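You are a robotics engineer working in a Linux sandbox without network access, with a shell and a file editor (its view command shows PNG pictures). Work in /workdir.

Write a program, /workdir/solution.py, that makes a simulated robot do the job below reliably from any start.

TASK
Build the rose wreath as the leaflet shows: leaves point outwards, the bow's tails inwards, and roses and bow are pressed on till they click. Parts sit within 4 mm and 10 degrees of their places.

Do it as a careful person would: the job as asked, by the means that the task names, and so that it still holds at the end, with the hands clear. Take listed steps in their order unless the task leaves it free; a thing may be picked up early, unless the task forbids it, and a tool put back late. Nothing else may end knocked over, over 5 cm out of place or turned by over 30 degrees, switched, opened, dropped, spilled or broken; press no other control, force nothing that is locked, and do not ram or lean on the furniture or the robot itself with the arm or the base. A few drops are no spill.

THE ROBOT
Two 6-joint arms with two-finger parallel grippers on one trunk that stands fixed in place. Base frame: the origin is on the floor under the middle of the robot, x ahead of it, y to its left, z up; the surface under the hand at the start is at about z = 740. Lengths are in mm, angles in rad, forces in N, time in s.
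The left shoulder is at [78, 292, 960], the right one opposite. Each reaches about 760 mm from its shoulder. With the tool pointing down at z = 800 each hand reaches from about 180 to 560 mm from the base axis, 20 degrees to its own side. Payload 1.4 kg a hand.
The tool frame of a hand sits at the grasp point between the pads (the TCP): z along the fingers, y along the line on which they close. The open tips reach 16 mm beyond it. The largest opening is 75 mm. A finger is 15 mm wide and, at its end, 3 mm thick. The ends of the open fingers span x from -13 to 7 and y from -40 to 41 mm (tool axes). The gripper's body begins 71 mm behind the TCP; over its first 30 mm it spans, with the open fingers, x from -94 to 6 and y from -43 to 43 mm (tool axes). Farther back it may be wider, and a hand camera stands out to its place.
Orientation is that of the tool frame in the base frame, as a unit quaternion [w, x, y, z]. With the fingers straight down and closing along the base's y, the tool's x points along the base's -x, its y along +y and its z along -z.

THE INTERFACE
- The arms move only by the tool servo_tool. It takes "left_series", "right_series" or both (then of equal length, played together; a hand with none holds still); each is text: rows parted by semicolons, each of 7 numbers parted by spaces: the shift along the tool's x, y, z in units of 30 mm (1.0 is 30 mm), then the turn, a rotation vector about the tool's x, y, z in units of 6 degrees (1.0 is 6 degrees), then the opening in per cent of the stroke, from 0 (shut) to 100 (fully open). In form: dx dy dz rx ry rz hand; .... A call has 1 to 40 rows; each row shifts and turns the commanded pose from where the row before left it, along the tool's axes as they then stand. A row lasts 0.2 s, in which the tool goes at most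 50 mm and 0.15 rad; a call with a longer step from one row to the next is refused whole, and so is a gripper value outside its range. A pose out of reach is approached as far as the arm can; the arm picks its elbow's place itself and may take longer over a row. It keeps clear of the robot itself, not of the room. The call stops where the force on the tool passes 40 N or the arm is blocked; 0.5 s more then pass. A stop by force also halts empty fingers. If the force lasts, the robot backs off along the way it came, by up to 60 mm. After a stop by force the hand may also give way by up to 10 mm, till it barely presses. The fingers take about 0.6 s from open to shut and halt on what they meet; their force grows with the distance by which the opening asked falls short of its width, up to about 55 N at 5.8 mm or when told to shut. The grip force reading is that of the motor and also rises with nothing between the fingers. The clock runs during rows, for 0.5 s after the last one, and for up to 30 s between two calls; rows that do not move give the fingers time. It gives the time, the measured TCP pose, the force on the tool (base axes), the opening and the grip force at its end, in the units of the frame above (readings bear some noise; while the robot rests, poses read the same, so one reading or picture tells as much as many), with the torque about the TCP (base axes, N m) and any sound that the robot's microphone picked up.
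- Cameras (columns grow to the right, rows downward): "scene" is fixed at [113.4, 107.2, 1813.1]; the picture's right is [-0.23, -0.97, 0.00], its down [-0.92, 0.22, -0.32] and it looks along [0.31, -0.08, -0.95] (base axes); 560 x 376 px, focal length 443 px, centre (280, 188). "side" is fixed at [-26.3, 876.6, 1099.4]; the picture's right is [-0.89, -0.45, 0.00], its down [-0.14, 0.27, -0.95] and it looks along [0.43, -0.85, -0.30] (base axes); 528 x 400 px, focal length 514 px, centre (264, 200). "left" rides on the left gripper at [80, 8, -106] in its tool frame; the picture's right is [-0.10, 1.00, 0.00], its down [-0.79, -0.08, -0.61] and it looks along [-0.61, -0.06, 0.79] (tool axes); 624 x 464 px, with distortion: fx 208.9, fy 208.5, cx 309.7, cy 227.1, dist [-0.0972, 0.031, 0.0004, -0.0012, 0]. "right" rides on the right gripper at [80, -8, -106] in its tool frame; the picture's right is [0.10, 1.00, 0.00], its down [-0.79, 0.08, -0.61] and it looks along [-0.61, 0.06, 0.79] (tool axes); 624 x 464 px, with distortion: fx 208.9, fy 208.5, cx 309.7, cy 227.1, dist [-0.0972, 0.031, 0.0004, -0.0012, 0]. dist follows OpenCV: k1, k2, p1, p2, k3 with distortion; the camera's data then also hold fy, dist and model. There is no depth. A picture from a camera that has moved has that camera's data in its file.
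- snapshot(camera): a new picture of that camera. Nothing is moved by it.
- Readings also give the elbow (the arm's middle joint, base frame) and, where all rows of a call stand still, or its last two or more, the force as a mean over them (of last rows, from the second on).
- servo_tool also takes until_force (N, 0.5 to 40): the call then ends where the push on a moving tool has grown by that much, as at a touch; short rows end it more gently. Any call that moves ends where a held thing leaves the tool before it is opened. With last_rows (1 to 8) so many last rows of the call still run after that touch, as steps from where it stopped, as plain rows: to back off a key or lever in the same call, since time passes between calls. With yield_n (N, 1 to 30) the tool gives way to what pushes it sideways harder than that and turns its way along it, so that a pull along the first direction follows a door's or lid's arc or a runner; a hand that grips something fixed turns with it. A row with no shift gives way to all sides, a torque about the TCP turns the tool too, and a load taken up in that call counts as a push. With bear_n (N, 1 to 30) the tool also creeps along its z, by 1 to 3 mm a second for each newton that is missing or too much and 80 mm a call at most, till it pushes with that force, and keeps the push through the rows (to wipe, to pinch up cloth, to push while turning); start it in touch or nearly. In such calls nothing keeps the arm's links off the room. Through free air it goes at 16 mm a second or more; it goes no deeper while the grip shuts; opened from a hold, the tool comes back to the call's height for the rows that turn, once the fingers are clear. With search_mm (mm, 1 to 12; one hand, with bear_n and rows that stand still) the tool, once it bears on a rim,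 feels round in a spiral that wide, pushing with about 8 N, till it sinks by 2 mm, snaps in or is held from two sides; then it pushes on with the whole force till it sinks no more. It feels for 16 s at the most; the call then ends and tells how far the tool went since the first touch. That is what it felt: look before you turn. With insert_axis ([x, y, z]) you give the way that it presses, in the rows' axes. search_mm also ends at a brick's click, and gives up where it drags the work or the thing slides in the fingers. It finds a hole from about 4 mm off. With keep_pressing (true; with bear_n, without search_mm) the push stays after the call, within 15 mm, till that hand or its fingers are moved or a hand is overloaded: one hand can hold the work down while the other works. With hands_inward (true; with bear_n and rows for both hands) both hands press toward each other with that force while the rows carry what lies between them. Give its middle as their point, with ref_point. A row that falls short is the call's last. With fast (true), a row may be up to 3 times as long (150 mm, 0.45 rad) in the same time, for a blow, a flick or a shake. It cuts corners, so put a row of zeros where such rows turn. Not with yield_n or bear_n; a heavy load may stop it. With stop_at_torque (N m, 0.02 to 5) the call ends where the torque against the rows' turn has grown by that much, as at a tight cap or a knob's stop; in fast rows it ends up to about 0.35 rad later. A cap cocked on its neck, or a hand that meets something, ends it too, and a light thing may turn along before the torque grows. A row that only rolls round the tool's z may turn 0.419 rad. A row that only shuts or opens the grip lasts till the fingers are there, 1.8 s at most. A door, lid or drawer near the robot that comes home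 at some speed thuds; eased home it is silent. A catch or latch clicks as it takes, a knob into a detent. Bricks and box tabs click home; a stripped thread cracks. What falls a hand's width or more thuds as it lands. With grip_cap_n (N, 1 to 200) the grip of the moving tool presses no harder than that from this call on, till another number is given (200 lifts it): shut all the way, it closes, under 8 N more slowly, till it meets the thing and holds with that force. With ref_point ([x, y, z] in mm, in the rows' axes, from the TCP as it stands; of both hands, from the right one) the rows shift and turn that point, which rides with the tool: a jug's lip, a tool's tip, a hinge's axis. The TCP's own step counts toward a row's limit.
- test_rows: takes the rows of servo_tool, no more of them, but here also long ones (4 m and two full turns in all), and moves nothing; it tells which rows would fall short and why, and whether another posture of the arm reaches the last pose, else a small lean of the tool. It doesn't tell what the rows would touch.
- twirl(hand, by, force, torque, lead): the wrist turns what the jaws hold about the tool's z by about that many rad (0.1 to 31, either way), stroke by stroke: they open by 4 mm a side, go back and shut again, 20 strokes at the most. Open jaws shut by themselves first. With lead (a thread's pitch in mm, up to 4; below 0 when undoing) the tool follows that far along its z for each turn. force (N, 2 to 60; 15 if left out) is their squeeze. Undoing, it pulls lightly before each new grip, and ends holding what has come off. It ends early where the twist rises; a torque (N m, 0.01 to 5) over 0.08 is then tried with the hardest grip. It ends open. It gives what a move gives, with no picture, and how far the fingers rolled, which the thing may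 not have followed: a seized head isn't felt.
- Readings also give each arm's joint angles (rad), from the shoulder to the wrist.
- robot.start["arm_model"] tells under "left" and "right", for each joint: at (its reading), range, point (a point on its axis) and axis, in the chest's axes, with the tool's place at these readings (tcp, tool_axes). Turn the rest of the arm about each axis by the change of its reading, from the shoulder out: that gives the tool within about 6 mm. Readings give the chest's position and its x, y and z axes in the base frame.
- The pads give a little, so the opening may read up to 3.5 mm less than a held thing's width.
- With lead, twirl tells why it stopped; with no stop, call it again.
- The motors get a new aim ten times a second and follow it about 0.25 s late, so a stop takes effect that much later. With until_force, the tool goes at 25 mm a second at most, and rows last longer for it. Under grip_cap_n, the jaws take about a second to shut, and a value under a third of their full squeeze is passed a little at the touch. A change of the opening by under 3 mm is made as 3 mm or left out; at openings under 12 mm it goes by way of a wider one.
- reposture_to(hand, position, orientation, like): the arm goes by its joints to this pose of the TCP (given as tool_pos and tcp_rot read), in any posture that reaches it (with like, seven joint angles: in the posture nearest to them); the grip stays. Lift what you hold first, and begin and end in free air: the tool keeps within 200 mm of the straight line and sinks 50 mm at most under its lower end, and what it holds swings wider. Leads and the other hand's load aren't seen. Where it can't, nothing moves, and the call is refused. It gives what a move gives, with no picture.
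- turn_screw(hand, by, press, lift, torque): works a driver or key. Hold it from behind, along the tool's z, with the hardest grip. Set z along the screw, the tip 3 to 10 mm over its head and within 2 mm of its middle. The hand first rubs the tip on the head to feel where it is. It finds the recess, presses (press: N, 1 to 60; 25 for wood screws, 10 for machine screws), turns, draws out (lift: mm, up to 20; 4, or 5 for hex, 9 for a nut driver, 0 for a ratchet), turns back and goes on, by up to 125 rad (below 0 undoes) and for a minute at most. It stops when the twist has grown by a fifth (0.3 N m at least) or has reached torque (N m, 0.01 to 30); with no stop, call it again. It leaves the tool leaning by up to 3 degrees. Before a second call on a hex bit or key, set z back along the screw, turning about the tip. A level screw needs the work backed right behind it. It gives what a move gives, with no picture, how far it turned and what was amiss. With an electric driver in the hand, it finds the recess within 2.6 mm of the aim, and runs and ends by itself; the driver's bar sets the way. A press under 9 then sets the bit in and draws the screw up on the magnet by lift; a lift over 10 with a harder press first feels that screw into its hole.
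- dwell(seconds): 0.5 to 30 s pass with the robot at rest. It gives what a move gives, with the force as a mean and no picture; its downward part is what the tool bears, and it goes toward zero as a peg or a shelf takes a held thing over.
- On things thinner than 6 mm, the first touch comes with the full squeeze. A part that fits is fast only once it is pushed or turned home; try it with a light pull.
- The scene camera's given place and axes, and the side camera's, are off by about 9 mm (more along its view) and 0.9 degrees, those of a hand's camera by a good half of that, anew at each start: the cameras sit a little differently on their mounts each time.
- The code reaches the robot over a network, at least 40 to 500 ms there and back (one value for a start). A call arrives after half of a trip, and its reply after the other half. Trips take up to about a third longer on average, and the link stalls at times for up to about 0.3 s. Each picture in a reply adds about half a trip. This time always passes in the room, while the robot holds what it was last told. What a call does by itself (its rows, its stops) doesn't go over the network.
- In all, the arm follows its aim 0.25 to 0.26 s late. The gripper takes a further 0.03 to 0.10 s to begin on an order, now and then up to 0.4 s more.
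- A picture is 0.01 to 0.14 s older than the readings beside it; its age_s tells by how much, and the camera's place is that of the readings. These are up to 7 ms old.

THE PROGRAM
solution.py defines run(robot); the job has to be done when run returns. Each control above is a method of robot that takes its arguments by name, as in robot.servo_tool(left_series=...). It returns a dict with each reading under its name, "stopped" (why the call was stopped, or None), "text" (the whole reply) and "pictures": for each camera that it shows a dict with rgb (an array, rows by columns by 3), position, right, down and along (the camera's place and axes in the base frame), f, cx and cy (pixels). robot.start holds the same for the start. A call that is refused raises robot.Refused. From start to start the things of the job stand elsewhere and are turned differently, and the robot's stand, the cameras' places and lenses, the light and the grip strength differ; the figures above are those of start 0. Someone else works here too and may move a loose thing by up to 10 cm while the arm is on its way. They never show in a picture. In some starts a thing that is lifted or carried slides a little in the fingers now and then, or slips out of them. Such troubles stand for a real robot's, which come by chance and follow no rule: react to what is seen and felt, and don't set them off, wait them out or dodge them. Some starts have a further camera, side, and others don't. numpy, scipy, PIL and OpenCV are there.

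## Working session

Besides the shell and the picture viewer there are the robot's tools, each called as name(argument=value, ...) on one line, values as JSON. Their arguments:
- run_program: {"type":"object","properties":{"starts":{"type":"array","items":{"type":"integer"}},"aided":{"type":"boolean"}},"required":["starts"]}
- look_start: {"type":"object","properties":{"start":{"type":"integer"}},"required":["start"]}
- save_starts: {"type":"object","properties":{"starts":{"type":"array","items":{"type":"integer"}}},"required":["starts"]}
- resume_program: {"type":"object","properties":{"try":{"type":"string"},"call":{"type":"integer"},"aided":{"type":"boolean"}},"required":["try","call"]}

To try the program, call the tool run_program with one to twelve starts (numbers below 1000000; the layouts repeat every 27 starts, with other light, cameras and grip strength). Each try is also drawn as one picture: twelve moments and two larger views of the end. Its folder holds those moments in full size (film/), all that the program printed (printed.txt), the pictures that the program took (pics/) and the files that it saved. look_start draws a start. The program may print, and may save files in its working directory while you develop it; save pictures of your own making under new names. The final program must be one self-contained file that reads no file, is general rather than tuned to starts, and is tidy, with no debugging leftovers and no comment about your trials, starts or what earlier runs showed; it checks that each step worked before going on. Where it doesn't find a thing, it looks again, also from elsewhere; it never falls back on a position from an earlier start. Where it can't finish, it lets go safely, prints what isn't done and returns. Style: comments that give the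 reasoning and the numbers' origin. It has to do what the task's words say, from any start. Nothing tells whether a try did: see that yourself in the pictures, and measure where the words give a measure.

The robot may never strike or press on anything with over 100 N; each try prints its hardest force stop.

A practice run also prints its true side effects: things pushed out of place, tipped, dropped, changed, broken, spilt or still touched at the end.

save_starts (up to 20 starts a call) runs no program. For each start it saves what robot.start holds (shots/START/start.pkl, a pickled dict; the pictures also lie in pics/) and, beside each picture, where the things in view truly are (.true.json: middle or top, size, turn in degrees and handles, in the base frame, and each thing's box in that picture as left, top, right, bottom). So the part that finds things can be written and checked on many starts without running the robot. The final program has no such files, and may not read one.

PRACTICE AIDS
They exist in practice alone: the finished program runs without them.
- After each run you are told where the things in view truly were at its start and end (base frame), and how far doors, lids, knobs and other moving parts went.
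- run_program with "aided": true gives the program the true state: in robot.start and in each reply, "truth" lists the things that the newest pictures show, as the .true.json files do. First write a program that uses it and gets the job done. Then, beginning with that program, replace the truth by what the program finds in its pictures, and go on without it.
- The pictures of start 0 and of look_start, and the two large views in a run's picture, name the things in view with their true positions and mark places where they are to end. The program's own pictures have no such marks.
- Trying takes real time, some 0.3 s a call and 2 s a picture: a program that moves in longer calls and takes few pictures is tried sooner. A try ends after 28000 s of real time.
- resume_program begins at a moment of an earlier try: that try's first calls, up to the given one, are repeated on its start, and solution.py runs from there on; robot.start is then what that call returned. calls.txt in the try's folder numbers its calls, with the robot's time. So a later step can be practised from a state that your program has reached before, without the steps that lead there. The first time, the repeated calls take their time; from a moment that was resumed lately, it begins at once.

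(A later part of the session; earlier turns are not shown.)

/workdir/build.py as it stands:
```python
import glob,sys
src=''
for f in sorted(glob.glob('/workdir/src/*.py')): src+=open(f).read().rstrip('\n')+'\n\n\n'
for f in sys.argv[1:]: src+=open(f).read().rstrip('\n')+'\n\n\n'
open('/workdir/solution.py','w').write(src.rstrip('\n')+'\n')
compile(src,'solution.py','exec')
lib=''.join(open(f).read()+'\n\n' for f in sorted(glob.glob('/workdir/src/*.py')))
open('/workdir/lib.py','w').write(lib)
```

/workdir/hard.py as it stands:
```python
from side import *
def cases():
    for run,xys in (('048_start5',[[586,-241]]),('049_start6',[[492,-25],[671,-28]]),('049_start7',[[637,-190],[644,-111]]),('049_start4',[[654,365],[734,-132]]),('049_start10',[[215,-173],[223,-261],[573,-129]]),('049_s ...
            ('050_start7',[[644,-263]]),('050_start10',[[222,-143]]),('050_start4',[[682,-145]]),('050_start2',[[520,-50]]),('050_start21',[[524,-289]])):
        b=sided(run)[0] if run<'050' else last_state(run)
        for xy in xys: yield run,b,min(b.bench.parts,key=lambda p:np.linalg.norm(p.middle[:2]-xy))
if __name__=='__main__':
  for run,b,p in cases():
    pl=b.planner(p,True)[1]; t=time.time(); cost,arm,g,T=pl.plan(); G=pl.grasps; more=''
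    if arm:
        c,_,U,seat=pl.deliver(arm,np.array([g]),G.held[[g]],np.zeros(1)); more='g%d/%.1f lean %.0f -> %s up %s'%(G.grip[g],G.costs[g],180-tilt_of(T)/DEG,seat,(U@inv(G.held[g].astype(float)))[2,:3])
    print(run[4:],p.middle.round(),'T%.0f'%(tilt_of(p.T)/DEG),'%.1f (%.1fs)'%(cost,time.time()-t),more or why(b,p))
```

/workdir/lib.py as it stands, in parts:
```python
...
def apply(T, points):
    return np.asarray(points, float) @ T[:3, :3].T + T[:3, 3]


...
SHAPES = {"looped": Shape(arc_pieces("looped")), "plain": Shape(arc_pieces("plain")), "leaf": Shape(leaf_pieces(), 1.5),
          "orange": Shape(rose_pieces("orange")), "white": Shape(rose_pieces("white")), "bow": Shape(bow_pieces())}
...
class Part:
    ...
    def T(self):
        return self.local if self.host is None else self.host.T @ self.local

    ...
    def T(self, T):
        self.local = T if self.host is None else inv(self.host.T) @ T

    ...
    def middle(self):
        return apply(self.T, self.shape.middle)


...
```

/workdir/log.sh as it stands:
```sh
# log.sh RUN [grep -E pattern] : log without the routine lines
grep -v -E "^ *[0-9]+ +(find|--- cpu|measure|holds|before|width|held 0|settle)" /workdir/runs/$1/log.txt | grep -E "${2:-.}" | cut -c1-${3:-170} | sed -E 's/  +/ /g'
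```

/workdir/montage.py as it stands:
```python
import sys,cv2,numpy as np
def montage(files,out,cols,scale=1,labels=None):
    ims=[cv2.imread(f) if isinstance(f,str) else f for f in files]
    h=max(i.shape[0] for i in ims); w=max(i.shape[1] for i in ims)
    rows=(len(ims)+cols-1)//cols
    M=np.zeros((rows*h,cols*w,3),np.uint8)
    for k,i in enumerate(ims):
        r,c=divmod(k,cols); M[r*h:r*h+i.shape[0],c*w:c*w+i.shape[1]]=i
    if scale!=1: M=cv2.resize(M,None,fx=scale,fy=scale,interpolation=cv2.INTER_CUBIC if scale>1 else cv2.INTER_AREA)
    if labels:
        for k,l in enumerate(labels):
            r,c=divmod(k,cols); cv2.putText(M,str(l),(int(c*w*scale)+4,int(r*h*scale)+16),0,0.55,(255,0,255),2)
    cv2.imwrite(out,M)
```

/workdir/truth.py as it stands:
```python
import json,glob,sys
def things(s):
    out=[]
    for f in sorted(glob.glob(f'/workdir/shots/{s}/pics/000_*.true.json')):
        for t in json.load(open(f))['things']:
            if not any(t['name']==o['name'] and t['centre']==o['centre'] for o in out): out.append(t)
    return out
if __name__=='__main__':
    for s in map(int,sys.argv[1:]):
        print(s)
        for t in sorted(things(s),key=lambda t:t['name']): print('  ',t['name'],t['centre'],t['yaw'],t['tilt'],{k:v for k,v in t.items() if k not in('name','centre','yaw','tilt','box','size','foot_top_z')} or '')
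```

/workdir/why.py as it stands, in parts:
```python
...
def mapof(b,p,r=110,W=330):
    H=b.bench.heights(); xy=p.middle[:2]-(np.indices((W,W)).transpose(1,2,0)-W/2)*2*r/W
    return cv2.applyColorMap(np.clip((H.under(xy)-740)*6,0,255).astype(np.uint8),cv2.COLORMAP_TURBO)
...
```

```bash
cd /workdir && cat src/fa_find.py && cat why.py side.py pushes.py
```

```text
# ---------------------------------------------------------------- finding the parts

ARCS, ROSES = ("looped", "plain"), ("orange", "white")
NAMES = {"looped": "looped arc", "plain": "plain arc", "leaf": "leaf", "orange": "orange rose", "white": "white rose", "bow": "bow"}
FOUND, SURE = 0.53, 0.63  # qualities of a find: the right part and pose get 0.55 to 0.9, anything else less
STOCK = {"looped": 1, "plain": 3, "bow": 1, "orange": 3, "white": 3, "leaf": 5}
# The tilts, in degrees about its x and y, in which a part stays on a flat top or (the leaf, upright) in a slot.
RESTS = {"looped": [(0, 0)], "plain": [(0, 0)], "bow": [(0, 0)], "leaf": [(0, 34), (0, 34), (0, 0), (61, 1), (-61, 1), (0, -167)],
         **dict.fromkeys(ROSES, [(0, 0), (0, 64), (0, 180)])}


def slotted(shape, T):
    """Only a slot keeps a leaf upright."""
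    return (shape is SHAPES["leaf"]) & (T[..., 2, 2] > 0.98)


def resting(shape, R, places, ground):
    """Poses with these turns, their middles over these places, lowered onto the ground."""
    T = stack(R, at_height(places, 0)) @ pose(None, -shape.middle)
    world = spread_out(T, shape.sparse)
    T[:, 2, 3] += np.where(slotted(shape, T), ground.under(T[:, :3, 3]) - T[:, 2, 3], (ground.under(world) - world[..., 2]).max(1))
    return T


def best_views(views, point, count):
    """The pictures that show a point largest, and from different sides."""
    views = [view for view in views if view.sees(point + circle(12, 0, 4))[1].all()]
    offsets = np.array([view.T[:3, 3] - point for view in views]).reshape(-1, 3)
    worth, chosen = np.array([view.focal[0] for view in views]) / np.linalg.norm(offsets, axis=1), []
    for _ in range(min(count, len(views))):
        chosen.append(worth.argmax())
        worth *= ramp(np.linalg.norm(unit(offsets) - unit(offsets[chosen[-1]]), axis=1), -0.2, 0.7)
        worth[chosen] = 0
    return [views[i] for i in chosen]


def cover(shape, views, point, blur):
    """A function that rates many poses at once, in pictures blurred by so many mm.

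    Half is for the shape lying on its colours, and half for their ending where it does, in twelve directions."""
    (corners, inward), ways, layers = shape.corners, circle(1, 0)[:, :2].astype(np.float32), []
    for view in views:
        scale = view.focal[0] / np.linalg.norm(view.T[:3, 3] - point)
        either = np.max([view.paint(name) for name in shape.spots], 0)
        # One piece of a thing may hide another, so any of its colours counts for something; hidden pixels tell nothing.
        images = [either] + [cv2.addWeighted(either, 0.6, view.paint(name), 0.4, 0) for name in shape.spots]
        images = [cv2.GaussianBlur(np.where(view.hidden, np.uint8(110), image), (0, 0), max(0.3, blur * scale)) for image in images]
        layers.append((view, images, ways * ((1 + blur) * scale + 0.7)))

    def score(T):
        total = 0
        for view, (either, *images), steps in layers:
            local = inv(view.T) @ T
            total += sum(sample(image, view.pixels(spread_out(local, points))).sum(1) for image, points in zip(images, shape.spots.values())) / 70
            pixels = view.pixels(spread_out(local, corners)).astype(np.float32)
            last = (ways @ pixels.transpose(0, 2, 1)).argmax(2)
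            ends = np.take_along_axis(pixels, last[..., None], 1)
            within = view.pixels((corners + (3 + blur) * inward)[last] @ local[:, :3, :3].transpose(0, 2, 1) + local[:, None, :3, 3])
            total += (np.maximum(sample(either, ends - steps), sample(either, within)) - sample(either, ends + steps)).mean(1)
        return total / (2 * 255 * len(views))

    return score


def fitted(shape, T, views):
    """A guess fitted from a rough pose, with its quality: how well edges and colours bear it out, from 0 to 1."""
    guess = Guess(shape, T, loose(3, 3 / shape.size), views)
    fit([guess], (6, 4, 3, 2, 2), [loose(0.7, 0.002)] * len(views))
    covers = [cover(shape, [view], guess.pivot, 0)(guess.T[None])[0] for view in guess.views]
    sights = unit(apply(inv(guess.T), np.array([view.T[:3, 3] for view in views])) - shape.middle)
    weights = (np.abs(sights @ shape.normals.T) @ shape.areas) ** 2  # a picture that shows a blade edge on tells little
    guess.quality = np.sqrt(max(weights @ covers / weights.sum(), 0) * (weights @ guess.met) / max(weights @ guess.shown, 10 * weights.mean()))
    return guess


def search(kinds, point, reach, views, ground, hints=()):
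    """The part that best explains the pictures near a point: its quality from 0 to 1, its kind and its pose.

    Random poses are scored by the colours under them, the best are bred for a few rounds, and the last ones are fitted."""
    rng, shape, count = np.random.default_rng(1), SHAPES[kinds[-1]], 6000
    tilts = at_height(rng.choice(RESTS[kinds[0]], count) * DEG, 0)
    leans = rng.normal(size=(count, 3)) * rng.choice([0, 0, 0.2, 0.3 if kinds[0] in ARCS else 0.8], (count, 1))
    R = Rotation.from_rotvec(np.outer(rng.uniform(0, 2 * np.pi, count), UP)) * Rotation.from_rotvec(leans) * Rotation.from_rotvec(tilts)
    T = resting(shape, R.as_matrix(), point[:2] + rng.uniform(-reach, reach, (count, 2)), ground)
    keys = np.array([[0, 0, 0], [0, 0, 30]]) if kinds[0] in ROSES else thin(shape.sparse, 30)
    for step, kept in ((3.5, 40), (2.8, 28), (2.2, 20), (1.7, 14), (1.3, 10), (1, 8), (0, 6)):
        scores = cover(shape, views, point, 0.7 * step)(T)
        lowered = resting(shape, T[:, :3, :3], spread_out(T, shape.middle[None])[:, 0, :2], ground)
        scores -= np.minimum(0.008 * np.abs(T - lowered)[:, 2, 3], 0.04 if kinds[0] == "leaf" else 0.2)
        places, tilts, best = spread_out(T, keys), tilt_of(T), []
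        for _ in range(kept):
            best.append(scores.argmax())
            # The survivors are to differ from each other, in their tilts too.
            scores -= np.linalg.norm(places - places[best[-1]], axis=2).mean(1) < 9
            scores -= (np.abs(tilts - tilts[best[-1]]) < 0.5) * (0.2 if kinds[0] in ROSES else 0.02)
        T = T[best]
        if step:
            moves = rng.normal(size=(kept, 50, 6)) * step * np.r_[1, 1, 0.7, np.array([0.8, 0.8, 1.2]) / shape.size]
            moves[:, 0] = 0
            middles = spread_out(T, shape.middle[None])
            R = Rotation.from_rotvec(moves[..., 3:].reshape(-1, 3)).as_matrix().reshape(kept, -1, 3, 3) @ T[:, None, :3, :3]
            T = stack(R, middles + moves[..., :3]).reshape(-1, 4, 4) @ pose(None, -shape.middle)
            if kinds[0] in ARCS:  # an arc may also slide along its ring
                T = T @ stack(Rotation.from_rotvec(np.outer(rng.permutation(moves[..., 0].ravel()) / 35 * moves.any(2).ravel(), UP)).as_matrix(), 0 * UP)
    scores, found = cover(shape, views, point, 0)(T), {}
    for kind in kinds:
        guesses = [fitted(SHAPES[kind], start, views[:4]) for start in [*T[scores > scores.max() - (0.08 if kind in ARCS else 0.25)], *hints]]
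        guesses.append(fitted(SHAPES[kind], max(guesses, key=lambda guess: guess.quality).T, views[:4]))
        found[kind] = max(guesses, key=lambda guess: guess.quality)
        search.last = [(round(float(g.quality), 2), kind[0], round(np.nan_to_num(tilt_of(g.T)) / DEG)) for g in guesses]  #DEV
    # Two kinds of arc differ only in pegs, slots and loop: the right one has more of its outline on edges.
    kind = max(found, key=lambda kind: found[kind].met.sum())
    sideways = kind == "leaf" and abs(found[kind].T[2, 1]) > 0.7  # from above, such a leaf is little more than a line
    return max(guess.quality for guess in found.values()) + 0.1 * sideways, kind, found[kind].T


class Colours:
    """For each spot of the table, how well the pictures agree that something of each colour lies on it."""

    def __init__(self, views, ground):
        self.spots = grid(np.arange(130, 860, 5), np.arange(-700, 760, 5)).reshape(146, -1, 2)
        level = ground.under(self.spots)
        points = np.array([np.dstack([self.spots, np.minimum(level, BOARD_TOP) + height]) for height in (7, 14, 21)])
        totals, weights = np.zeros(points.shape[:3] + (len(PAINTS),)), np.full(points.shape[:3], 0.15)
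        for view in views:
            pixels, seen = view.sees(points)
            rays = points - view.T[:3, 3]
            seen &= ground.table[ground.cells(points + rays * (TABLE - 15 - points[..., 2:]) / rays[..., 2:])]  # the floor's colours mislead
            weight = seen * view.focal[0] / np.linalg.norm(rays, axis=3)
            totals += weight[..., None] * sample(np.dstack([view.paint(name) for name in PAINTS]), pixels) / 255
            weights += weight
        self.maps = ramp((totals / weights[..., None]).max(0), 0.2, 1) * ((level < BOARD_TOP + 10) & ground.table[ground.cells(self.spots)])[..., None]

    def erase(self, points, radius):
        near = np.zeros(self.spots.shape[:2], np.uint8)
        for x, y in ((points[:, :2] - self.spots[0, 0]) / 5).round().astype(int).tolist():
            cv2.circle(near, (y, x), round(radius / 5), 1, -1)
        self.maps[near > 0] = 0

    def peak(self, paint, size):
        heat = cv2.GaussianBlur(self.maps[..., PAINTS.index(paint)], (0, 0), size / 5)
        return heat.max(), self.spots[np.unravel_index(heat.argmax(), heat.shape)]


def table_top(views, boards, spots):
    """Which of some spots lie within the table's edges.  The floor may look much like it, but not just like it."""
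    points, votes, weights = np.dstack([spots, np.full(spots.shape[:2], TABLE)]), 0, 0.05
    for view in views:
        pixels, seen = view.sees(points)
        weight = seen * unit(view.T[:3, 3] - points)[..., 2] ** 2
        votes, weights = votes + weight * view.like(["table"], pixels)[0], weights + weight
    bare = np.uint8(votes / weights > 0.65)
    for place in boards:
        bare |= (np.abs((spots - place[:2]) @ rot_z(place[2])[:2, :2]) < BOARD_HALF + 5).all(2)
    _, labels, sizes, _ = cv2.connectedComponentsWithStats(cv2.morphologyEx(bare, cv2.MORPH_OPEN, np.ones((3, 3))), connectivity=4)
    corners = cv2.boxPoints(cv2.minAreaRect(cv2.findNonZero(np.uint8(labels == 1 + sizes[1:, -1].argmax()))))
    return cv2.fillConvexPoly(0 * bare, corners.round().astype(int), 1)


def map_table(views, boards):
    """The heights of the boards and of all tall things: whatever no picture sees the bare top through."""
    ground = Heights().including([(BOARD, lying(place)) for place in boards])
    step, levels = 5, np.arange(0, 330, 15)
    spots = ground.CORNER + ground.CELL * np.moveaxis(np.indices(ground.SIZE // step), 0, 2) * step
    points = np.array([np.dstack([spots, np.full(spots.shape[:2], TABLE + level)]) for level in levels], np.float32)
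    empty, table = np.zeros(points.shape[:3], np.uint8), table_top(views, boards, spots)
    for view in views:
        bare = np.uint8(255) * (view.paint("wood") > 128)
        for place in boards:
            BOARD.draw(view, lying(place), bare, value=255)
        pixels, seen = view.sees(points)
        empty += seen & (sample(cv2.erode(bare, np.ones((3, 3))), pixels) > 128)
    tall = np.cumprod(empty == 0, 0).sum(0).astype(np.float32) * levels[1] * table
    tall[spots[..., 0] < boards[:, 0].min() - BOARD_HALF[0] - 40] = 0
    # The parts' own blobs are lower and narrower than this; they are found and mapped one by one.
    tall = cv2.morphologyEx(tall * (tall > 50), cv2.MORPH_OPEN, np.ones((3, 3)))
    # Wood-coloured print lets a picture see through a thing, so dents are filled.
    tall = cv2.dilate(np.where(tall > 0, cv2.morphologyEx(tall, cv2.MORPH_CLOSE, np.ones((1, 25))), 0), np.ones((3, 3)))
    # The parts lie within 130 mm of the boards, and may be moved by 100 more; what lies farther off is not touched.
    reach = np.ptp(boards[:, :2], axis=0) / 2 + BOARD_HALF + 230
    table &= (np.abs(spots - boards[:, :2].mean(0)) < reach).all(2)
    spread = [cv2.resize(image, tuple(ground.SIZE[::-1]), interpolation=cv2.INTER_NEAREST) for image in (tall, table)]
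    return Heights(np.maximum(ground.top, TABLE + spread[0]).astype(np.float32), spread[1] > 0)


def find_parts(views, ground, known, missing, closer, add):
    """Look in the pictures for the missing parts, beside the known things; the big ones come first.

    known and missing give the present lists, closer takes near pictures of a point, and add notes a find."""
    colours, doubts = Colours([view.behind(known()) for view in views], ground), []

    def identify(kinds, point, pictures, least):
        things = [(shape, T) for shape, T in known() if np.linalg.norm(apply(T, shape.middle) - point) < 190]
        if len(pictures) < 2:
            return FOUND / 2
        pictures = [view.behind(things) for view in pictures]
        quality, kind, T = search(kinds, point, 35 if kinds is ARCS else 16, pictures, ground.including(things))
        say("  find", kind, point[:2], "heat %.2f quality %.2f" % (heat, quality), "close" * (least == FOUND), getattr(search, "last", 0))  #DEV
        mark(pictures * (least == FOUND), "find %.2f" % quality, (kind, T))  #DEV
        if quality > least and kind in missing():
            add(kind, T)
        return quality

    for kinds, paint, size in ((ARCS, "green", 20), (["bow"], "red", 12), (["orange"], "orange", 11), (["white"], "white", 11), (["leaf"], "green", 10)):
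        left = copy.deepcopy(colours)
        for _ in range(sum(kind in kinds for kind in missing()) + 5):
            for shape, T in known():
                left.erase(apply(T, shape.sparse), 8)
            heat, spot = left.peak(paint, size)
            if heat < (0.12 if kinds is not ARCS else 0.3) or not set(kinds) & set(missing()):
                break
            point = np.r_[spot, ground.under(spot) + 13]
            left.erase(point[None], 2 * size)
            doubts.append((identify(kinds, point, best_views(views, point, 5), SURE) + 0.3 * heat, kinds, point))
    for promise, kinds, point in sorted(doubts, key=lambda doubt: -doubt[0] - (doubt[1] is ARCS)):
        explained = any(np.linalg.norm(apply(T, shape.sparse)[:, :2] - point[:2], axis=1).min() < 8 for shape, T in known())
        if promise > 0.32 and not explained and set(kinds) & set(missing()):
            with contextlib.suppress(Trouble):
                identify(kinds, point, closer(point, 3), FOUND)
from check import *
def why(b,p):
    g=grasps_of(p.kind); H=b.bench.heights(p); out=[]
    for arm in b.bench.arms:
        T=(p.T@g.turns[:,None]@g.tools).reshape(-1,4,4).astype(np.float32); n=np.tile(np.arange(len(g.tools)),len(g.turns))
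        e=np.isfinite(effort(arm,T,g.widths[n],-0.04)); T,n=T[e],n[e]
        if not len(n): continue
        o=g.opening(n); ok=np.isfinite(o); T,n,o=T[ok],n[ok],o[ok]
        h=np.isfinite(hindrance(T,o,g.widths[n],H,0)); h2=np.isfinite(hindrance(T,o,g.widths[n],H,1.1))
        for k in np.unique(g.grip[n]):
            m=g.grip[n]==k; out.append('%s g%d %d/%d/%d %s'%(arm.side[0],k,m.sum(),(h&m).sum(),(h2&m).sum(),'%.1f'%g.costs[n[h2&m]].min() if (h2&m).any() else ''))
    return '; '.join(out)
def mapof(b,p,r=110,W=330):
    H=b.bench.heights(); xy=p.middle[:2]-(np.indices((W,W)).transpose(1,2,0)-W/2)*2*r/W
    return cv2.applyColorMap(np.clip((H.under(xy)-740)*6,0,255).astype(np.uint8),cv2.COLORMAP_TURBO)
if __name__=='__main__':
    ims=[]
    for a in sys.argv[1:]:
        run,x,y=a.split(','); b=remapped(run); p=min(b.bench.parts,key=lambda p:np.linalg.norm(p.middle[:2]-[int(x),int(y)]))
        print(a,why(b,p)); ims.append(mapof(b,p))
    montage(ims,'tmp/a.png',4)
from why import *
def sided(run):
    b=remapped(run); added=[]
    for r,calls,k,T,q in pickle.load(open('tmp/cases.pkl','rb')):
        if r==run and k=='leaf' and abs(T[2,1])>.7 and min(np.linalg.norm(p.middle-apply(T,SHAPES[k].middle)) for p in b.bench.parts)>30: b.bench.parts.append(Part(k,T)); added.append(b.bench.parts[-1])
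    return b,added
if __name__=='__main__':
  ims=[]
  for run in('049_start10','049_start2'):
    b,added=sided(run)
    for p in added:
        cost,arm,g,T=b.planner(p,True)[1].plan()
        print(run,p.middle,why(b,p),'=> %.1f'%cost,None if arm is None else (grasps_of('leaf').grip[g],grasps_of('leaf').costs[g],180-tilt_of(T)/DEG)); ims.append(mapof(b,p))
  montage(ims,'tmp/a.png',4)
from side import *
ims=[]
for a in sys.argv[1:]:
    run,x,y=a.split(','); b,_=sided(run); p=min(b.bench.parts,key=lambda p:np.linalg.norm(p.middle[:2]-[int(x),int(y)]))
    pl=b.planner(p,True)[1]; t=time.time(); c=pl.plan()[0]; t1=time.time(); cost,arm,T,move=pl.push(); im=mapof(b,p)
    print(a,'plan %.1f (%.1fs) push %.1f (%.1fs)'%(c,t1-t,cost,time.time()-t1),*([] if arm is None else [arm.side,apply(T,[0,0,16]),move,T[:3,2],'room %.2f'%arm.room(T)]))
    if arm:
        f=lambda X:tuple(((p.middle[:2]-X[:2])*1.5+165).astype(int)[::-1].tolist())
        for X in apply(T,TIPS): cv2.circle(im,f(X),1,(255,255,255),-1)
        cv2.arrowedLine(im,f(apply(T,[0,0,16])),f(apply(T,[0,0,16])+move),(255,255,255),1)
    ims.append(im)
montage(ims,'tmp/a.png',4)
```

```bash
cd /workdir && export OMP_NUM_THREADS=1 && python3 build.py exps/dev.py && timeout 550 python3 hard.py
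```

```text
start5 [ 586. -241.  742.] T33 inf (0.3s) r g0 790/0/0 ; r g1 327/0/0 ; r g3 280/0/0 
start6 [492. -25. 742.] T34 9.4 (0.4s) g1/2.1 lean 41 -> None up [-0.56  0.    0.83]
start6 [671. -29. 741.] T33 16.8 (0.2s) g1/4.1 lean 42 -> None up [-0.56  0.    0.83]
start7 [ 638. -190.  742.] T33 inf (0.1s) r g0 327/0/0 ; r g1 223/0/0 ; r g3 262/0/0 
start7 [ 645. -111.  741.] T34 11.4 (0.2s) g0/2.6 lean 42 -> None up [-0.56  0.    0.83]
start4 [655. 365. 764.] T29 15.3 (0.2s) g4/6.8 lean 32 -> None up [-0. -0.  1.]
start4 [ 735. -133.  741.] T37 inf (0.1s) r g0 16/0/0 ; r g1 19/0/0 ; r g3 293/0/0 
start10 [ 215. -173.  750.] T61 16.4 (0.8s) g4/4.0 lean 39 -> None up [-0.01  0.87  0.48]
start10 [ 223. -262.  750.] T62 13.2 (0.9s) g3/2.0 lean 18 -> None up [-0.01 -0.87  0.48]
start10 [ 575. -128.  741.] T33 5.1 (0.2s) g0/2.2 lean 3 -> 1 up [0. 0. 1.]
start2 [536. -81. 750.] T62 11.4 (0.6s) g3/2.2 lean 49 -> None up [-0.53 -0.31  0.79]
start7 [ 644. -263.  741.] T33 inf (0.1s) r g0 273/0/0 ; r g1 123/0/0 ; r g3 212/0/0 
start10 [ 222. -143.  743.] T33 inf (0.3s) l g0 648/0/0 ; l g1 107/0/0 ; l g2 12/0/0 ; l g3 337/0/0 ; l g4 220/0/0 ; r g0 1563/0/0 ; r g1 533/0/0 ; r g2 40/0/0 ; r g3 260/0/0 ; r g4 137/0/0 
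start4 [ 683. -146.  755.] T167 inf (0.3s) r g1 68/10/19 5.8; r g2 165/72/89 2.0; r g3 1/0/0 
start2 [520. -51. 755.] T167 20.4 (0.7s) g2/6.2 lean 56 -> None up [-0.01 -0.98  0.19]
start21 [ 524. -289.  756.] T166 17.5 (0.5s) g2/3.2 lean 54 -> None up [-0.01  0.98  0.19]
```

```bash
cd /workdir && export OMP_NUM_THREADS=1 && cat > t_.py <<'E'
from hard import *
ims=[]
for run,b,p in cases():
    im=mapof(b,p,70); cv2.putText(im,run[4:]+' %d %d'%tuple(p.middle[:2]),(5,20),0,.5,(255,255,255)); ims.append(im)
    if run=='048_start5':
        print(p.T.round(2)); print(b.bench.calibration.boards)
        P=apply(p.T,p.shape.sparse); print(P[:,2].min(),P[:,2].max(), apply(p.T,[[0,0,0],[0,0,-11],[24,0,17.3],[24,18,17.3],[24,-18,17.3],[45,16,19]]))
montage(ims,'tmp/a.png',4)
E
python3 t_.py
```

```text
[[   0.24    0.96    0.15  580.36]
 [  -0.8     0.29   -0.53 -221.78]
 [  -0.55    0.      0.84  749.96]
 [   0.      0.      0.      1.  ]]
[[ 450.81  383.73   -0.28]
 [ 439.28 -212.63   -0.01]]
741.148361141432 757.8928894169718 [[ 580.36 -221.78  749.96]
 [ 578.67 -216.    740.75]
 [ 588.82 -250.1   751.31]
 [ 606.07 -244.95  751.38]
 [ 571.57 -255.25  751.24]
 [ 609.49 -263.24  741.3 ]]
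```

View /workdir/tmp/a.png

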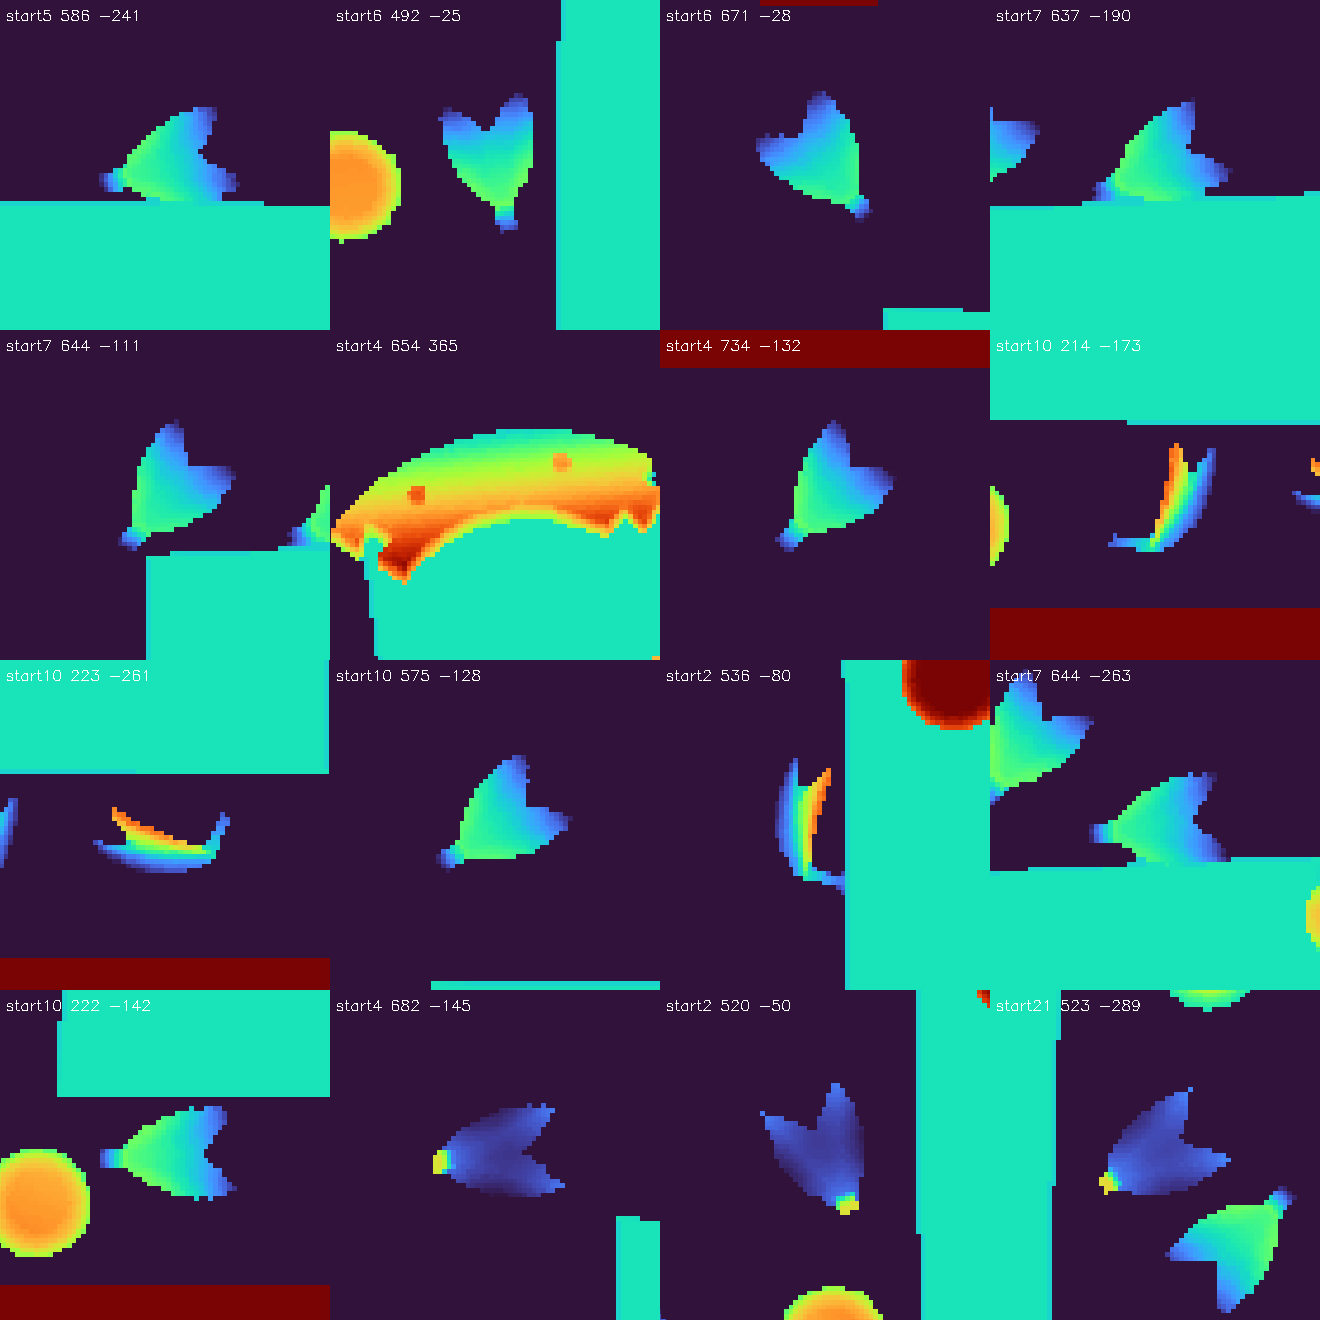

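```bash
cd /workdir && for s in 4 7 6 10; do echo == $s; ./log.sh 050_start$s "PART|push|SETB" 150; done; python3 -c "
from lib import *
for k in SHAPES: print(k,SHAPES[k].middle.round(1),round(SHAPES[k].size,1),len(SHAPES[k].sparse),len(SHAPES[k].surface))"; cat check.py | head -40; cat ed.py
```

```text
== 4
 50 PART plain [653.5 366.2 764. ] tilt 30 yaw 15 plan inf None
 50 push 9.4 left [683.5 356.2 760.1] [-70.5 25.7 0. ] [ 0.5 0.1 -0.9]
 74 PART plain [644.3 366.6 765.7] tilt 0 yaw 14 plan 3.0 1.5666666666666667
 79 PART leaf [ 596.8 -126.7 742.7] tilt 33 yaw 116 plan 3.8 0.6
 83 PART leaf [ 733.3 -131.6 740.8] tilt 34 yaw -40 plan inf None
 83 push 16.1 right [ 748.3 -161.6 750.5] [-54.4 45.6 0. ] [ 0.6 0.5 -0.6]
 111 PART leaf [ 722.7 -118.6 749.5] tilt 61 yaw -27 plan inf None
 111 push 10.3 right [ 727.7 -103.6 748.1] [-70.5 -25.7 0. ] [ 0.8 -0.2 -0.6]
 137 SETBACK the leaf is not where it was
 141 PART leaf [ 682.8 -145.7 754.9] tilt 167 yaw -84 plan inf None
== 7
 45 PART leaf [ 644.8 -110.5 741.7] tilt 33 yaw -37 plan 11.2 2.25
 45 push 6.5 right [639.8 -80.5 743.5] [ 8.3 -47.3 0. ] [ 0.5 0.1 -0.9]
 67 PART leaf [ 655.1 -152.4 741.6] tilt 33 yaw -33 plan inf None
 67 push 8.4 right [ 640.1 -122.4 743.5] [ 37.5 -65. 0. ] [ 0.5 0.1 -0.9]
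 84 PART leaf [ 677.8 -206.3 742.2] tilt 34 yaw -35 plan 10.4 0.6
 88 PART leaf [ 640.6 -196.2 741.2] tilt 33 yaw -72 plan inf None
 88 push 10.9 right [ 635.6 -161.2 751.3] [ 7.6 -43.3 0. ] [ 0.4 -0.3 -0.9]
 102 PART leaf [ 641. -224. 740.7] tilt 32 yaw -69 plan inf None
 102 push 8.7 right [ 641. -179. 746.4] [ 15.1 -85.7 0. ] [ 0.3 0. -0.9]
 124 PART leaf [ 646.5 -278.1 742.3] tilt 33 yaw -79 plan inf None
 124 push 10.6 right [ 656.5 -308.1 752.3] [-8.3 47.3 0. ] [ 0.5 0. -0.9]
 139 PART leaf [ 644.5 -263.1 741.1] tilt 33 yaw -81 plan inf None
== 6
 55 PART leaf [491.8 -25.5 740.4] tilt 33 yaw 12 plan inf None
 55 push 1.6 right [526.8 -25.5 745.6] [-70.5 25.7 0. ] [ 0.1 0.1 -1. ]
 67 PART leaf [443.5 3.7 741.3] tilt 33 yaw -9 plan 8.6 2.1
 67 push 0.6 left [473.5 -6.3 748. ] [-41.3 15. 0. ] [ 0.4 -0.3 -0.9]
 85 PART leaf [425.7 10.8 741.7] tilt 33 yaw -8 plan 4.1 0.6
 90 PART leaf [671.7 -28.9 742.3] tilt 34 yaw 37 plan 15.0 2.1
 90 push 7.1 right [711.7 -23.9 748.8] [-71. 0. 0.] [ 0.8 -0.1 -0.6]
 112 PART leaf [636.7 -22.5 741. ] tilt 33 yaw 26 plan 12.5 0.6
== 10
 78 PART leaf [ 215.4 -173.5 750.2] tilt 62 yaw -9 plan 16.5 4.0
 78 push 2.4 right [ 210.4 -198.5 757.4] [ 7.6 43.3 0. ] [-0.3 0.3 -0.9]
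 95 PART leaf [ 221. -152.7 745.6] tilt 35 yaw -18 plan inf None
 95 push 4.1 right [ 226. -127.7 756.2] [ 8.3 -47.3 0. ] [-0. -0. -1.]
 109 PART leaf [ 214.5 -173.4 742.2] tilt 33 yaw -42 plan inf None
 109 push 4.4 right [ 209.5 -213.4 743.4] [ 8.3 47.3 0. ] [-0.2 -0.1 -1. ]
 122 PART leaf [ 222.1 -142.9 742.5] tilt 33 yaw -87 plan inf None
 126 PART leaf [ 573.5 -128.8 742.1] tilt 34 yaw -54 plan 3.7 2.25
 126 push 1.4 right [ 608.5 -148.8 748.6] [-36.8 30.9 0. ] [ 0.5 0.2 -0.9]
 140 PART leaf [ 555.7 -107.7 741.7] tilt 34 yaw -38 plan 1.7 0.25
 153 PART leaf [ 223.5 -262.3 749.7] tilt 62 yaw 63 plan 13.5 2.0
 153 push 3.0 right [ 213.5 -287.3 763.4] [12.3 69.9 0. ] [-0.2 -0. -1. ]
 180 SETBACK the leaf is not where it was
 184 PART white [ 567.8 -282.4 757. ] tilt 1 yaw 156 plan 0.1 0.0
looped [86.  -1.2 10.8] 40.3 712 7702
plain [69.6 -1.2 10.8] 38.4 677 7427
leaf [21.6  0.   4.1] 20.7 92 886
orange [ 0.  0. 15.] 18.5 280 2855
white [ 0.  0. 15.] 18.5 280 2855
bow [-18.4   0.   14. ] 24.7 345 3927
# check.py RUN... : found parts vs truth, and the planner's first cost for each loose part
from seen import *
import truth,time,re
def last_state(run):
    return state(run,max(int(re.findall(r'\d+',os.path.basename(f))[0]) for f in glob.glob(f'/workdir/runs/{run}/state*.pkl')))
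def first_state(run):
    return state(run,min(int(re.findall(r'\d+',os.path.basename(f))[0]) for f in glob.glob(f'/workdir/runs/{run}/state*.pkl')))
def cal_views(run,b,count=19):
    snaps=[int(l.split()[0]) for l in open(f'/workdir/runs/{run}/calls.txt') if 'snapshot' in l]
    files=sorted(glob.glob(f'/workdir/runs/{run}/pics/*.png'),key=lambda f:int(os.path.basename(f).split('_')[0]))[-len(snaps):]
    bench=b.bench; views=[View(picture(run,snaps[0]),bench.scene_pose,*bench.tints['scene'])]
    for c,f in list(zip(snaps,files))[1:count]:
        p=picture(run,c); arm=bench.arms['right' in f]; v=View(p,None,*bench.tints[arm.side]); v.arm,v.width=arm,75
        v.q=arm.kin.inverse(camera_pose(p)@inv(arm.mount))
        v.slack=next((s[2] for s in bench.calibration.sights if np.abs(s[1]-v.q).max()<1e-3),np.zeros(6))
        bench.calibration.place(v); views.append(v)
    return views
def remapped(run):
    b=first_state(run)
    if run<'050':
        b.bench.ground=map_table(cal_views(run,b,19 if run>'049' else 17),b.bench.calibration.boards)
        for arm in b.bench.arms:
            under=b.bench.ground.within(arm.parking[:3,3],200); b.bench.ground.top[under]=np.minimum(b.bench.ground.top,np.maximum(Heights().top,arm.parking[2,3]-60))[under]
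    b.wreath=Wreath(b.bench); b.wreath.choose_site(); return b
if __name__=='__main__':
  for run in sys.argv[1:]:
    b=remapped(run); s=int(run.split('start')[1])%27; tr=[t for t in truth.things(s) if re.search('arc|leaf s|rose|bow',t['name'])]
    out=[]
    for t in tr:
        p=min(b.bench.parts,key=lambda p:np.linalg.norm(p.middle[:2]-t['centre'][:2]))
        if np.linalg.norm(p.middle[:2]-t['centre'][:2])>25: out.append('MISSED %s %s T%d'%(t['name'],t['centre'],t['tilt']))
        elif abs(tilt_of(p.T)/DEG-t['tilt'])>12: out.append('TILT %s %s %d/%d'%(p.kind,t['centre'],tilt_of(p.T)/DEG,t['tilt']))
    for p in b.bench.parts:
        cost,arm,g,T=b.planner(p,True)[1].plan()
        if cost>5.5: out.append('%s(%d,%d)T%d=%.1f'%(p.kind,*p.middle[:2],tilt_of(p.T)/DEG,cost)+('' if arm is None else ' g%d/%.1f r%.2f'%(grasps_of(p.kind).grip[g],grasps_of(p.kind).costs[g],arm.room(T))))
    print(run,b.wreath.site[:2,3].round(),'; '.join(out),flush=True)
def sub(f,a,b):
    import glob
    f=glob.glob('/workdir/src/%s_*.py'%f)[0] if '/' not in f else f
    s=open(f).read(); assert s.count(a)==1,(f,s.count(a),a); open(f,'w').write(s.replace(a,b))
def swap(f,start,end,new):
    import glob
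    f=glob.glob('/workdir/src/%s_*.py'%f)[0]
    s=open(f).read(); assert s.count(start)==1,(f,start); a=s.index(start); b=s.index(end,a+1) if end else len(s); open(f,'w').write(s[:a]+new+s[b:])
```

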